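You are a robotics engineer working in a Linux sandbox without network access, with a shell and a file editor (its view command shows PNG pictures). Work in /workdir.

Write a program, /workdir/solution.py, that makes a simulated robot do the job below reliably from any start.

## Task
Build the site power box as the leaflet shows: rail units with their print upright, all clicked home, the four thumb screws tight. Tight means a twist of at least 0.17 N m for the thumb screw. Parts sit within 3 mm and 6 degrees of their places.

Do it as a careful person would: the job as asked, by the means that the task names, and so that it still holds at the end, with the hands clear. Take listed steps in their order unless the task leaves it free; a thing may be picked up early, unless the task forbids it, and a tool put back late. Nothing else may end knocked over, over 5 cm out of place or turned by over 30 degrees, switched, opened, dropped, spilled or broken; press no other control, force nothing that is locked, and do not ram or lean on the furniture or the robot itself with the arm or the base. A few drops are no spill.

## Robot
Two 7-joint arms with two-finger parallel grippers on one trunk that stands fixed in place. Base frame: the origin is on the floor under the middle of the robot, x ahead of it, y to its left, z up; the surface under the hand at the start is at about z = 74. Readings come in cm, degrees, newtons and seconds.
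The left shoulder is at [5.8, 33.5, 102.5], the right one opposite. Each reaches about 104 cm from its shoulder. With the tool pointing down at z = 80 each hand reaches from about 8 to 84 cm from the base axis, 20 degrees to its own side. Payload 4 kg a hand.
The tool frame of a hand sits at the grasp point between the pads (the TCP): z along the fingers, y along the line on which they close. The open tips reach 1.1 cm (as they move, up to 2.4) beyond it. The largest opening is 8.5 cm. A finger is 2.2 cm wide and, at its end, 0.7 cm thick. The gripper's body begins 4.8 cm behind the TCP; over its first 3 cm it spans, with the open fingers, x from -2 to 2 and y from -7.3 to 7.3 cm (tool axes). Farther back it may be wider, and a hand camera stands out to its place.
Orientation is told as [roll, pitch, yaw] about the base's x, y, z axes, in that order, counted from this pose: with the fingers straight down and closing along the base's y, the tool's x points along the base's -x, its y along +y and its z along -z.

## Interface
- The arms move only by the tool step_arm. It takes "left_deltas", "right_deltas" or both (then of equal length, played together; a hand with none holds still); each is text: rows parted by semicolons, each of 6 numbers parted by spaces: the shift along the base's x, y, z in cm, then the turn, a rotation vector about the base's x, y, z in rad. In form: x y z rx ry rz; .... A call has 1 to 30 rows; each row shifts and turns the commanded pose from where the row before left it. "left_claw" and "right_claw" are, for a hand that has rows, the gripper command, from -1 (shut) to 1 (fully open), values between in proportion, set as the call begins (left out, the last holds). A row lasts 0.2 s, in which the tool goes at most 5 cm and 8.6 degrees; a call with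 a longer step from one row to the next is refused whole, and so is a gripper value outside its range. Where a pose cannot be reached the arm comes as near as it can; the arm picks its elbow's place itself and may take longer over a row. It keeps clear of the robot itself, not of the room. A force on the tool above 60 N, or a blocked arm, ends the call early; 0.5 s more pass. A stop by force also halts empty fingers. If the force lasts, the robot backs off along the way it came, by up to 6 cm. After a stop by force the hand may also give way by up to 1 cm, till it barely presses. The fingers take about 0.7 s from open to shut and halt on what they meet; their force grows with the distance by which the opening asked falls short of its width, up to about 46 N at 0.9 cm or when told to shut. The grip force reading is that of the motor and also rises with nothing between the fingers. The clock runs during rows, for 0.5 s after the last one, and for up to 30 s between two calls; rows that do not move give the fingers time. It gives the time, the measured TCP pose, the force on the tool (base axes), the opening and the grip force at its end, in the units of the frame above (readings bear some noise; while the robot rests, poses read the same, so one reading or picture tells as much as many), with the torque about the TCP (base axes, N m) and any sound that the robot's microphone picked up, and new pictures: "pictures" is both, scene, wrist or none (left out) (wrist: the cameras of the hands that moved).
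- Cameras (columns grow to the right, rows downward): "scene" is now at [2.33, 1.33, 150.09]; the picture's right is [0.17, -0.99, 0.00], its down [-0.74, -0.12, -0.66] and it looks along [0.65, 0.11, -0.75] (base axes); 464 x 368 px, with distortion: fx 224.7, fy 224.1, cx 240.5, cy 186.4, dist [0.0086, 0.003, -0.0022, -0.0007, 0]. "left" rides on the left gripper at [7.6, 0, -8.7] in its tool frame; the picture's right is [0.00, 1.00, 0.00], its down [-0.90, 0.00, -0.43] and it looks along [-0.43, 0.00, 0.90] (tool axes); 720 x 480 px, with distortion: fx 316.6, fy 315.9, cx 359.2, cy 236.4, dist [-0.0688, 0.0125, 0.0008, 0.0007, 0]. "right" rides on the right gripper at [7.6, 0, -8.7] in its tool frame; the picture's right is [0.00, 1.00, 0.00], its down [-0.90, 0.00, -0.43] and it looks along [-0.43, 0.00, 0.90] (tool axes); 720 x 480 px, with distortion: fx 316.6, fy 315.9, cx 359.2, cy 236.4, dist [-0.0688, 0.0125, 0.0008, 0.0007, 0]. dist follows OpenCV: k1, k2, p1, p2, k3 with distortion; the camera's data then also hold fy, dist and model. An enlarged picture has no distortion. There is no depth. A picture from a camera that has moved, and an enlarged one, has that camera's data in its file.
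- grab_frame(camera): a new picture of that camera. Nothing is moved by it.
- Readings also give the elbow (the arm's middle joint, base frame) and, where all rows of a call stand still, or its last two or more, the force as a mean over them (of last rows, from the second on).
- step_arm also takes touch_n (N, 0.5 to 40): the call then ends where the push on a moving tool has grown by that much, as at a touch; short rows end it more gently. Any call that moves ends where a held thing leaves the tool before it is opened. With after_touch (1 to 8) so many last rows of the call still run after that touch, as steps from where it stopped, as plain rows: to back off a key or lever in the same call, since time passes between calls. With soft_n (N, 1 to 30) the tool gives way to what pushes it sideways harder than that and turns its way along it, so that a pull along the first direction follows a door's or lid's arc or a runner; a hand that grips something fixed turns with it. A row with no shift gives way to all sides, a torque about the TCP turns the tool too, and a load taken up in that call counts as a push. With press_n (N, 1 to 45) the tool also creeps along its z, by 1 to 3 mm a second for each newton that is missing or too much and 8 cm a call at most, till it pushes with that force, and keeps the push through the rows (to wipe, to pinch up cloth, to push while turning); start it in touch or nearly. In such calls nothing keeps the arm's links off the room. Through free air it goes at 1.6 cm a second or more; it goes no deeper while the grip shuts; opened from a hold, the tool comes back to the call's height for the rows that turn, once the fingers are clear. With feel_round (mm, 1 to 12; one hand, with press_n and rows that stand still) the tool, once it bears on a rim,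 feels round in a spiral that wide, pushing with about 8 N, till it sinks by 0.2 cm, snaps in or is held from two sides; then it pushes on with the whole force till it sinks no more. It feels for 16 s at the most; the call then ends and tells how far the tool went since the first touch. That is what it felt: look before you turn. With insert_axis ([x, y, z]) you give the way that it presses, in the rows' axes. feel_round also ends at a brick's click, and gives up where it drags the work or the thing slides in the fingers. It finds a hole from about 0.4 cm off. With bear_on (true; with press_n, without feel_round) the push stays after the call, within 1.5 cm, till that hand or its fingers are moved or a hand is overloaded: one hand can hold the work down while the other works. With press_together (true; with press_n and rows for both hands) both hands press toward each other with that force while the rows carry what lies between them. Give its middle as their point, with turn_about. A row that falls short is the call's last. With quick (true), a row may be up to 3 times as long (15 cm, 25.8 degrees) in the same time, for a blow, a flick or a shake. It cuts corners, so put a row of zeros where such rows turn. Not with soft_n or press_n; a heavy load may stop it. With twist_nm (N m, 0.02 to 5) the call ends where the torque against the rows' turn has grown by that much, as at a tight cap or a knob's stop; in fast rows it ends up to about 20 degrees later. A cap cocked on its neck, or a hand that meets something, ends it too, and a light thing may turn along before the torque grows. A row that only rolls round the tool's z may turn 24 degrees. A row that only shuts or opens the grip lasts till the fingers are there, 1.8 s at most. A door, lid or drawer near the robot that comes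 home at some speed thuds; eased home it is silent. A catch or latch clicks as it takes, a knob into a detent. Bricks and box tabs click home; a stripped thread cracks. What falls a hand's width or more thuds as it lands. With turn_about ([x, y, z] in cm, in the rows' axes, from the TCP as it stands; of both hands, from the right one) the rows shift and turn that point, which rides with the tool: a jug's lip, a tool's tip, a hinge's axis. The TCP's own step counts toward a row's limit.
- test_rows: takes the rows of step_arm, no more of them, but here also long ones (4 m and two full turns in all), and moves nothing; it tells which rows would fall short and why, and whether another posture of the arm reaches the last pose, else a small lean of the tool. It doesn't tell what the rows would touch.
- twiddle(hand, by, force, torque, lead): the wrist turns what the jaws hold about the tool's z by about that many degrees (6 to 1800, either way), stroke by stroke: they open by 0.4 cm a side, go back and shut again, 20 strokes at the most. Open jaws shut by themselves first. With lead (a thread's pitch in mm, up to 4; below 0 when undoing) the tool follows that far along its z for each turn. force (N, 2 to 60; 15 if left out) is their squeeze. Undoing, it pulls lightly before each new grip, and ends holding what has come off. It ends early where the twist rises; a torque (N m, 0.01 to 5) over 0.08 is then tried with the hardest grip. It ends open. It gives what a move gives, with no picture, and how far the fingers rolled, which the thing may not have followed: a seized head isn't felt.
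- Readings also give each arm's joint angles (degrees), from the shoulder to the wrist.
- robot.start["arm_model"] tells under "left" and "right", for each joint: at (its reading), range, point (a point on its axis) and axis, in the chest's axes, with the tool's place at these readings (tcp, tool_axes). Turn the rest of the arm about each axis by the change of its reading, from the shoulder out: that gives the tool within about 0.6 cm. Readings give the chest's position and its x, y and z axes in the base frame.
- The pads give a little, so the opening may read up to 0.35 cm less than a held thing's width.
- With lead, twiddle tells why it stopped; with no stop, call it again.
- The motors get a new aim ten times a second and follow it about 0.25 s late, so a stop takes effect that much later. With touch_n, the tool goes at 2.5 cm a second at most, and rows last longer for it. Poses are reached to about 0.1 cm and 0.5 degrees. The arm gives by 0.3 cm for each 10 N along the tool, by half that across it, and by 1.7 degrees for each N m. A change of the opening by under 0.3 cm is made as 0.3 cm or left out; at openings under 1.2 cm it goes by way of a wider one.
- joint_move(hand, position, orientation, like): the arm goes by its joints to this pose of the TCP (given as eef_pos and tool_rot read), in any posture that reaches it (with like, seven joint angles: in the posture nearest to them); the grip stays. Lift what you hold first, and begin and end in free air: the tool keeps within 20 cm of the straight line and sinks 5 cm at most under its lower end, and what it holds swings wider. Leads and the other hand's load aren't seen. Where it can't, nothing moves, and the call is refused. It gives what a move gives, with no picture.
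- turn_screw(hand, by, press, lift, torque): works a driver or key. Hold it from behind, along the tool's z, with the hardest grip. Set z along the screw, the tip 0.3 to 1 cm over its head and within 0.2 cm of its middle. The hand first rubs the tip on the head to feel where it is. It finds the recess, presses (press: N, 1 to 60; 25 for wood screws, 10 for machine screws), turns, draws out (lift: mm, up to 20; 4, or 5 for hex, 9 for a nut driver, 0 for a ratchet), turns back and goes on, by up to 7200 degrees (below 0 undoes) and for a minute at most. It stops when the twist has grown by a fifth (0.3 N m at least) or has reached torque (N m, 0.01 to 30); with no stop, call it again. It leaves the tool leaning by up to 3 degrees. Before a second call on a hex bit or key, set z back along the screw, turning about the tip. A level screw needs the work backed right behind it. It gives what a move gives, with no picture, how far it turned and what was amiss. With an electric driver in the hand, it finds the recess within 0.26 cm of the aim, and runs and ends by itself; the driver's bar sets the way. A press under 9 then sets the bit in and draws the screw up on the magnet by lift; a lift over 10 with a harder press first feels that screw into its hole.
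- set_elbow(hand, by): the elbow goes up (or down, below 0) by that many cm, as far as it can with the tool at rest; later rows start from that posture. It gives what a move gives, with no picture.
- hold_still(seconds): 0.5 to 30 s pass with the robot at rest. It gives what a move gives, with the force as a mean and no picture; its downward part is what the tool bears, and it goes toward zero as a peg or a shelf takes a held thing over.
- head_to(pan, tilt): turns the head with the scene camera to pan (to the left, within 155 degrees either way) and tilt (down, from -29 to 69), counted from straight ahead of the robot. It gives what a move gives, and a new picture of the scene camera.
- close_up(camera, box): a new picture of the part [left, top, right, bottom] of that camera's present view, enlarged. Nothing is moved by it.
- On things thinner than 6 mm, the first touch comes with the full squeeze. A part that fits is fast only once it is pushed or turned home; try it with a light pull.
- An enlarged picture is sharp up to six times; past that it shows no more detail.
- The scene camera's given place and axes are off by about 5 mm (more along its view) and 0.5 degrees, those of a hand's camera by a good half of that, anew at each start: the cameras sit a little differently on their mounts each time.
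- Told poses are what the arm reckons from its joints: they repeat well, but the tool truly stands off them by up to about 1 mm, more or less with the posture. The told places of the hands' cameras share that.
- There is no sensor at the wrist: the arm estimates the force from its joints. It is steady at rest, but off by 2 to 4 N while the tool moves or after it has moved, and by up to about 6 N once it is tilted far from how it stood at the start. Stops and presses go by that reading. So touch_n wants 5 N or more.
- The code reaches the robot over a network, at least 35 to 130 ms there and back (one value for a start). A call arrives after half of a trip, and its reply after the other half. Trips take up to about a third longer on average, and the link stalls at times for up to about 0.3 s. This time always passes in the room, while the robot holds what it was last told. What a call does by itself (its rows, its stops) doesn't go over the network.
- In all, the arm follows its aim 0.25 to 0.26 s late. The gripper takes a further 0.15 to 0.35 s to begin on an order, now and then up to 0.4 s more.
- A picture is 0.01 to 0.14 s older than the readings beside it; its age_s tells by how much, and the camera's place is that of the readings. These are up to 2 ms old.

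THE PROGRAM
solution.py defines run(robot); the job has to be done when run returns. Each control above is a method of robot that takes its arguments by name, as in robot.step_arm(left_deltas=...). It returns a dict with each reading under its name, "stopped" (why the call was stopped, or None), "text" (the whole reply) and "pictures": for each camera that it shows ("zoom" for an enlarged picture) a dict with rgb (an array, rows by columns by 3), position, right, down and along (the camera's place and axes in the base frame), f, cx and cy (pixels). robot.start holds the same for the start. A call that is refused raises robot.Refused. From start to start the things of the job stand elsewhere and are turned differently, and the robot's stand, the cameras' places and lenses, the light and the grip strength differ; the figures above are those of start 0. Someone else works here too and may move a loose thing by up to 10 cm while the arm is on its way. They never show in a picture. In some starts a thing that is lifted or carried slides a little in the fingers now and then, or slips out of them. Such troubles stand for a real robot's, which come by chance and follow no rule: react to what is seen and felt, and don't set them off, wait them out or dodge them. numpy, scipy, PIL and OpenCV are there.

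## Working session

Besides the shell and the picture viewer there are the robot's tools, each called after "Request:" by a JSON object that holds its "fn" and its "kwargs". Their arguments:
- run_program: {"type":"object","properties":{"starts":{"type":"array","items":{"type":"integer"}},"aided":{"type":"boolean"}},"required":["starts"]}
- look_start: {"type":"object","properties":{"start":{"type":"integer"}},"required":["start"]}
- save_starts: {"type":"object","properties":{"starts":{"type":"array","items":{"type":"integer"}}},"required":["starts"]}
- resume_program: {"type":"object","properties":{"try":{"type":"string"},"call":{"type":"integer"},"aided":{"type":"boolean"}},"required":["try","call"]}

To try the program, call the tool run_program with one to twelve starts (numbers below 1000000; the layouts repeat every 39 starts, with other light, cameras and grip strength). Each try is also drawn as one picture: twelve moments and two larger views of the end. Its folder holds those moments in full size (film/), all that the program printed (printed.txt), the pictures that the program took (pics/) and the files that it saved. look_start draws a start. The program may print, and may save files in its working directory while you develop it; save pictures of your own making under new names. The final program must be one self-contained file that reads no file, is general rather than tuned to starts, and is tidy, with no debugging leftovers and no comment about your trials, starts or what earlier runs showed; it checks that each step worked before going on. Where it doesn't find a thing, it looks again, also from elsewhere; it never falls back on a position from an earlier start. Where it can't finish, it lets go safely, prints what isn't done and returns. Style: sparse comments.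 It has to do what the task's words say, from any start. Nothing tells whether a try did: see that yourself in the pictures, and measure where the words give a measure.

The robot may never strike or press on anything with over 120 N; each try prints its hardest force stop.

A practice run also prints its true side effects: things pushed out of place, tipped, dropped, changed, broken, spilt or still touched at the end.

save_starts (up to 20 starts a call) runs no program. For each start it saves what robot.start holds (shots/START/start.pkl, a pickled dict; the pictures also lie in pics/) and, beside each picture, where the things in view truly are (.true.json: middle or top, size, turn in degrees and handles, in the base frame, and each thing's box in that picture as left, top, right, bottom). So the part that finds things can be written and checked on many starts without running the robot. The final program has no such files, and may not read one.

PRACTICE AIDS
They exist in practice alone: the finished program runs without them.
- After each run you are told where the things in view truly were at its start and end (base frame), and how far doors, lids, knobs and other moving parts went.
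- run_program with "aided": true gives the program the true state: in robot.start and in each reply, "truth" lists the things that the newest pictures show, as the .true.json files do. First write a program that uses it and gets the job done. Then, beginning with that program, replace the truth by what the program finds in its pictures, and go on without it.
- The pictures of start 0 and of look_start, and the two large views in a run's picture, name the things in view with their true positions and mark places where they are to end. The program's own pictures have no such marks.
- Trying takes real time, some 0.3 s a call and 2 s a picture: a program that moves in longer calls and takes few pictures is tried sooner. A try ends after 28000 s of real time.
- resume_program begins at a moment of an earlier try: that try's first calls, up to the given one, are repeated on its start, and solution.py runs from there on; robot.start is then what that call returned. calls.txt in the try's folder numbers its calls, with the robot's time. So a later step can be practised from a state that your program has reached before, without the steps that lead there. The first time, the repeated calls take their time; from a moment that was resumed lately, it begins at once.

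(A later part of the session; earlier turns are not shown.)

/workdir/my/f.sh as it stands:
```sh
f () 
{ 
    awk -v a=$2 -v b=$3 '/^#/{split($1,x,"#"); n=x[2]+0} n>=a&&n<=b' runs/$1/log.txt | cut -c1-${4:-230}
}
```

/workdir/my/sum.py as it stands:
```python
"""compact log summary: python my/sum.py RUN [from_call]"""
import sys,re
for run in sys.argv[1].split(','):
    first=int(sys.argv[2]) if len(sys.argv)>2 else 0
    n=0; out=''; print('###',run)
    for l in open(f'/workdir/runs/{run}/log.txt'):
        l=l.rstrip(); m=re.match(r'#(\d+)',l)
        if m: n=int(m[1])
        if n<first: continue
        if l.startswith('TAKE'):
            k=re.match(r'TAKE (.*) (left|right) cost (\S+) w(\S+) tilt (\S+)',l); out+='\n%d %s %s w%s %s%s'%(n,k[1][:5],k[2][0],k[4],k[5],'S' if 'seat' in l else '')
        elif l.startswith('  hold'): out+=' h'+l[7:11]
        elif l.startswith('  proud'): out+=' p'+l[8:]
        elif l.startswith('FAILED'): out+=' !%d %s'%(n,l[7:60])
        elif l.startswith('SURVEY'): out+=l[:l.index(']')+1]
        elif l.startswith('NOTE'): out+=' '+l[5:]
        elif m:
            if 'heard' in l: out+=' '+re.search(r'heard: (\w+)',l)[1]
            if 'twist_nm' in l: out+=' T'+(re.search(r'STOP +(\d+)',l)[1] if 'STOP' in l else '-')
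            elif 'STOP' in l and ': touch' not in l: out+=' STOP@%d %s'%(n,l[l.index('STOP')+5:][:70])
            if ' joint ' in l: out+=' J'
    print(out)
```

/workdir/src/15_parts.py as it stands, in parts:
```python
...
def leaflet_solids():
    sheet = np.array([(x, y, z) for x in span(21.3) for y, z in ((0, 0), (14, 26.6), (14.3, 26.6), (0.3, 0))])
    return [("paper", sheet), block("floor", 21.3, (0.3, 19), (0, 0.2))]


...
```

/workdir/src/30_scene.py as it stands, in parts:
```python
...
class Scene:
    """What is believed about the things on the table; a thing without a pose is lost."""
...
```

View /workdir/my/m.png

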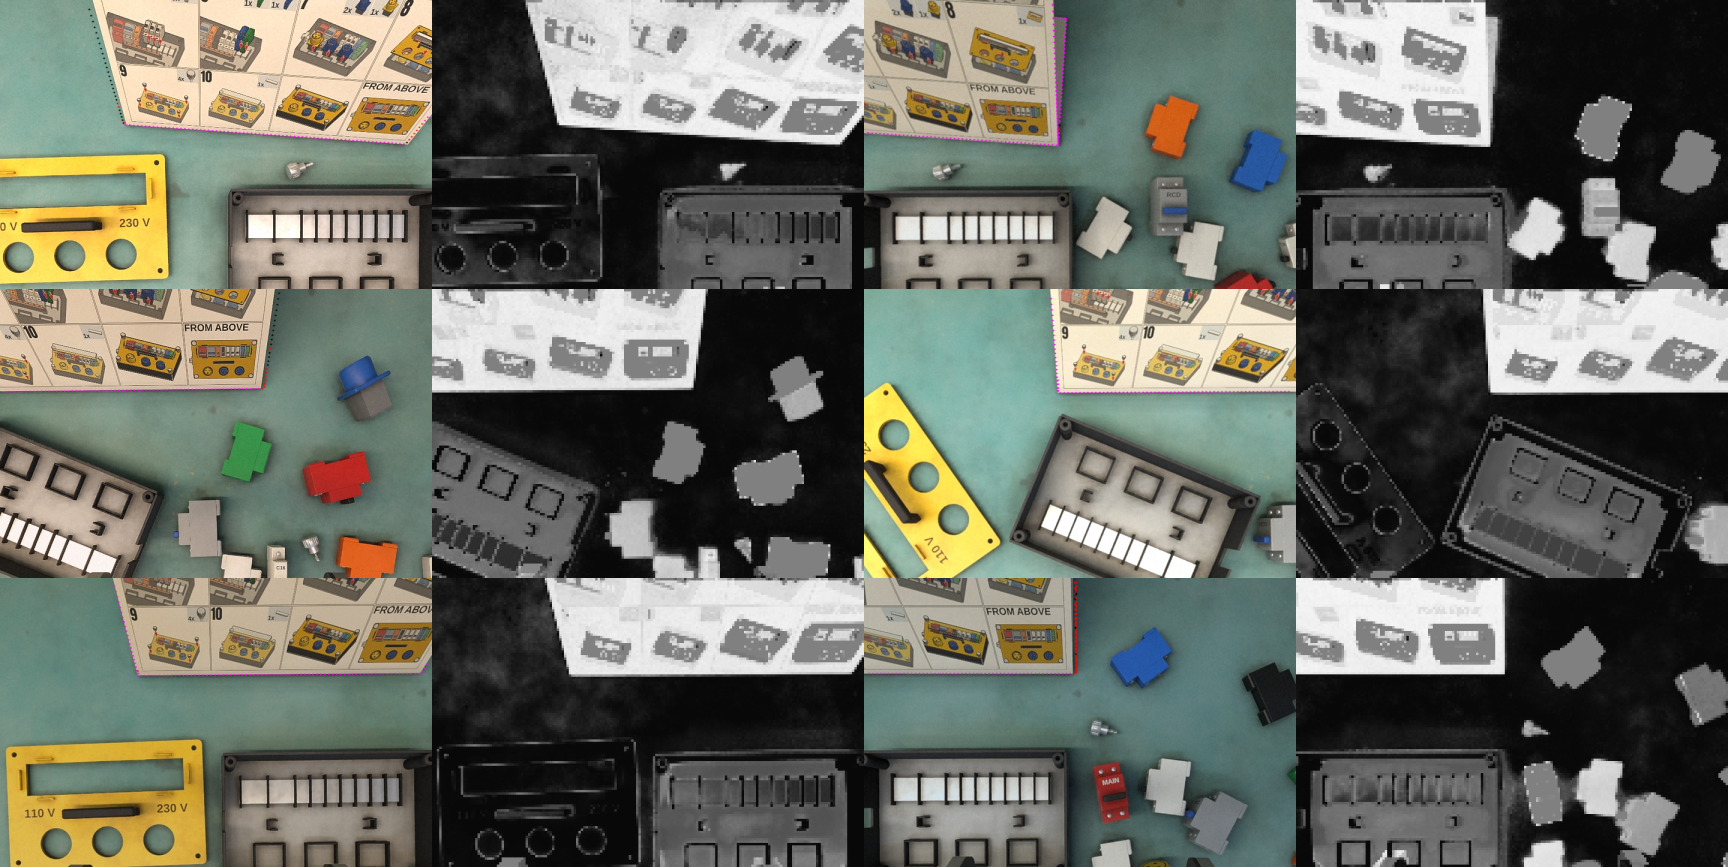

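```bash
cd /workdir
sed -i 's/span(21.3)/span(21)/; s/block("floor", 21.3,/block("floor", 21,/' src/15_parts.py; python my/sum.py 018_start40,018_start44,018_start47,018_start48,018_start50,018_start55 | grep -a "met something\|did not close\|w4.4\|w8.0" | grep -av "yello\|blue " | cut -c1-110; . my/f.sh; f 018_start50 101 125 170 | grep -av "== \|FAILED"
```

```text
105 earth r w4.4 0/0 !109 the fingers met something at the earth leakage trip
110 earth r w4.4 15/15 !115 the fingers met something at the earth leakage trip
116 earth r w4.4 0/0 !120 the fingers met something at the earth leakage trip
121 earth r w4.4 15/15 !126 the fingers met something at the earth leakage trip
127 earth r w4.4 30/30 !132 the fingers met something at the earth leakage trip
133 earth r w8.0 15/15 h0.94
123 surge r w4.4 15/15 !126 the fingers met something at the surge arrester
127 surge r w4.4 30/30 !130 the fingers met something at the surge arrester
131 surge r w4.4 30/30 !134 the fingers met something at the surge arrester
135 surge r w4.4 15/15 h0.95
229 circu r w4.4 30/30 !234 the fingers met something at the circuit breaker
235 circu r w4.4 15/15 !238 the fingers met something at the circuit breaker
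239 circu r w4.4 30/30 !242 the fingers met something at the circuit breaker
243 circu r w4.4 15/15 h0.98
55 main  l w4.4 15/15 !59 the fingers met something at the main switch
60 main  l w4.4 30/30 !65 the fingers met something at the main switch
66 main  l w4.4 0/0 !70 the fingers met something at the main switch
71 main  l w4.4 0/0 !75 the fingers met something at the main switch
76 main  l w4.4 0/0 h0.88
214 main  l w4.5 0/0S !219 the fingers did not close on the main switch lost@221 main  0.00 search@223 main :0
390 earth r w4.4 0/0 !394 the fingers met something at the earth leakage trip
395 earth r w4.4 15/15 !399 the fingers met something at the earth leakage trip
400 earth r w4.4 15/15 !404 the fingers met something at the earth leakage trip
405 earth r w4.4 0/0 !409 the fingers met something at the earth leakage trip
410 earth r w4.4 30/30 !416 the fingers met something at the earth leakage trip
417 earth r w4.4 0/0 h0.93
158 suppl r w4.4 15/15 !161 the fingers met something at the supply lamp
162 suppl r w4.4 15/15 !166 the fingers met something at the supply lamp
167 suppl r w4.4 30/30 !170 the fingers met something at the supply lamp
171 suppl r w4.4 30/30 !174 the fingers met something at the supply lamp
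175 suppl r w4.4 0/0 !180 the fingers met something at the supply lamp
181 suppl r w4.4 15/15 h0.96
101 surge r w4.4 15/15 !104 the fingers met something at the surge arrester
106 surge r w4.4 15/15 !112 the fingers met something at the surge arrester J
116 surge r w4.4 30/30 !119 the fingers met something at the surge arrester
120 surge r w4.4 30/30 !123 the fingers met something at the surge arrester
124 surge r w4.4 0/0 h0.98
241 circu r w4.4 0/0 !245 the fingers met something at the circuit breaker
246 circu r w4.4 15/15 !249 the fingers met something at the circuit breaker
250 circu r w4.4 15/15 h0.85
98 earth l w8.0 30/60 !104 joint_move was refused: it found no way there; nothin h0.98 h0.94
116 earth l w4.5 30/60 !120 the fingers met something at the earth leakage trip
172 suppl r w4.4 0/0 !176 the fingers met something at the supply lamp
177 suppl r w4.4 15/15 !181 the fingers met something at the supply lamp
182 suppl r w4.4 15/15 !186 the fingers met something at the supply lamp
187 suppl r w4.4 15/15 h0.67
295 neutr r w4.5 45/45 !299 the fingers met something at the neutral block lost@301 neutr 0.02 search@303 neut
#101 232s step_ Rdeltas=17 Rclaw=1.0 | [ 74.9  -33.36  84.61] t15 F[ 0. -2.  1.] g8.52  
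  look v102 odd [] surge  0.99 d0.11 e[-0.   0.1  0. ]; neutra 0.99 d0.11 e[-0.  0.  0.]
TAKE surge arrester right cost 7.7 w4.4 tilt 15/15 [ 78.1  -36.64  74.9 ] t90 h71 -> [ 77.51 -36.78  74.9 ] t90 h131
#103 234s step_ Rdeltas=2 Rclaw=0.29 | [ 75.42 -33.38  80.02] t15 F[ 2. -0. -0.] g5.52  
#104 236s step_ Rdeltas=2 touch_n=12 | [ 75.71 -33.24  77.38] t15 F[-0.  1. 10.] g5.60  
#105 244s step_ Rdeltas=30 Rclaw=1.0 | [ 78.63 -34.65  82.88] t15 F[ 0. -1.  0.] g8.52  
#106 248s step_ Rdeltas=20 Rclaw=1.0 | [ 80.67 -35.33  84.46] t15 F[-0.  0.  1.] g8.52  
  look v107 odd [] surge  0.95 d0.08 e[-0.1  0.1  0. ]; neutra 0.96 d0.01 e[-0.  0.  0.]
TAKE surge arrester right cost 7.9 w4.4 tilt 15/15 [ 78.16 -36.6   74.9 ] t90 h71 -> [ 77.51 -36.78  74.9 ] t90 h131
#108 250s step_ Rdeltas=2 Rclaw=0.29 | [ 81.5  -35.38  80.1 ] t15 F[ 3. -1.  0.] g5.52  
#109 252s step_ Rdeltas=2 touch_n=12 | [ 81.76 -35.24  77.95] t16 F[-0. -2.  2.] g5.52 STOP  2 : touch 
#110 254s step_ Rdeltas=1 touch_n=12 | [ 82.05 -34.8   77.94] t16 F[ 0. -1.  3.] g5.28 STOP  1 : touch 
#111 256s step_ Rdeltas=1 touch_n=12 | [ 82.35 -34.41  77.84] t16 F[-0. -1.  4.] g5.40 STOP  1 : touch 
#112 257s step_ Rdeltas=1 touch_n=12 | [ 82.46 -34.45  77.86] t16 F[ 0. -2.  3.] g5.40 STOP  1 : touch 
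#113 259s step_ Rdeltas=4 Rclaw=1.0 | [ 80.42 -33.72  84.11] t31 F[ 0. -1.  1.] g8.48  
#114 262s step_ Rdeltas=12 | [ 41.99  -5.11 101.  ] t31 F[ 2. -0.  1.] g8.48  
#115 265s joint position=[42.0, -20.0, 101.0] orientation=[0.0, -30.0, -18.77] like=[40.1, 1.8, 0.0, 120.4, 35.7, 47.1, 98.8] | [ 42.01 -20.07 100.99] t30 F[ 1. -2.  1.] 
#116 268s step_ Rdeltas=11 Rclaw=1.0 | [ 79.56 -34.86  84.18] t30 F[ 1. -1.  0.] g8.48  
  look v117 odd [] surge  0.97 d1.24 e[-0.1  0.1  0. ]; neutra 0.97 d0.02 e[-0.   0.1  0. ]
TAKE surge arrester right cost 8.6 w4.4 tilt 30/30 [ 78.91 -35.63  74.9 ] t90 h70 -> [ 77.5  -36.79  74.9 ] t90 h131
#118 270s step_ Rdeltas=2 Rclaw=0.29 | [ 81.81 -34.27  80.13] t30 F[ 2. -2.  1.] g5.48  
#119 272s step_ Rdeltas=2 touch_n=12 | [ 81.9  -34.34  76.89] t30 F[ 3. -2.  4.] g5.52  
#120 274s step_ Rdeltas=5 Rclaw=1.0 | [ 74.59 -31.73  84.22] t30 F[ 1. -0.  0.] g8.48  
  look v121 odd [] surge  0.98 d0.85 e[0.  0.1 0. ]; neutra 0.99 d0.04 e[-0.  0.  0.]
TAKE surge arrester right cost 8.6 w4.4 tilt 30/30 [ 78.3  -35.56  74.9 ] t90 h75 -> [ 78.36 -35.53  74.9 ] t90 h160
#122 276s step_ Rdeltas=2 Rclaw=0.29 | [ 75.16 -32.45  79.92] t30 F[ 2. -1.  1.] g5.48  
#123 278s step_ Rdeltas=2 touch_n=12 | [ 75.3  -32.37  77.13] t31 F[-0. -1.  6.] g5.52  
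#124 284s step_ Rdeltas=27 Rclaw=1.0 | [ 75.58 -32.51  84.54] t0 F[ 0. -2. -0.] g8.52  
  look v125 odd [] surge  0.95 d0.19 e[0.1 0.  0. ]; circui 0.73 d0.03o e[-0.  0.  0.]; neutra 0.97 d0.09 e[ 0.  -0.1  0. ]
TAKE surge arrester right cost 8.1 w4.4 tilt 0/0 [ 78.48 -35.62  74.9 ] t90 h75 -> [ 74.93 -35.31  74.9 ] t90 h165
```

```bash
cd /workdir; wc -l src/*
```

```text
   111 src/00_head.py
    53 src/05_col.py
   121 src/10_shape.py
   217 src/15_parts.py
   407 src/20_sight.py
   140 src/30_scene.py
    98 src/35_room.py
   250 src/40_arm.py
   202 src/50_plan.py
   329 src/60_job.py
  1928 total
```

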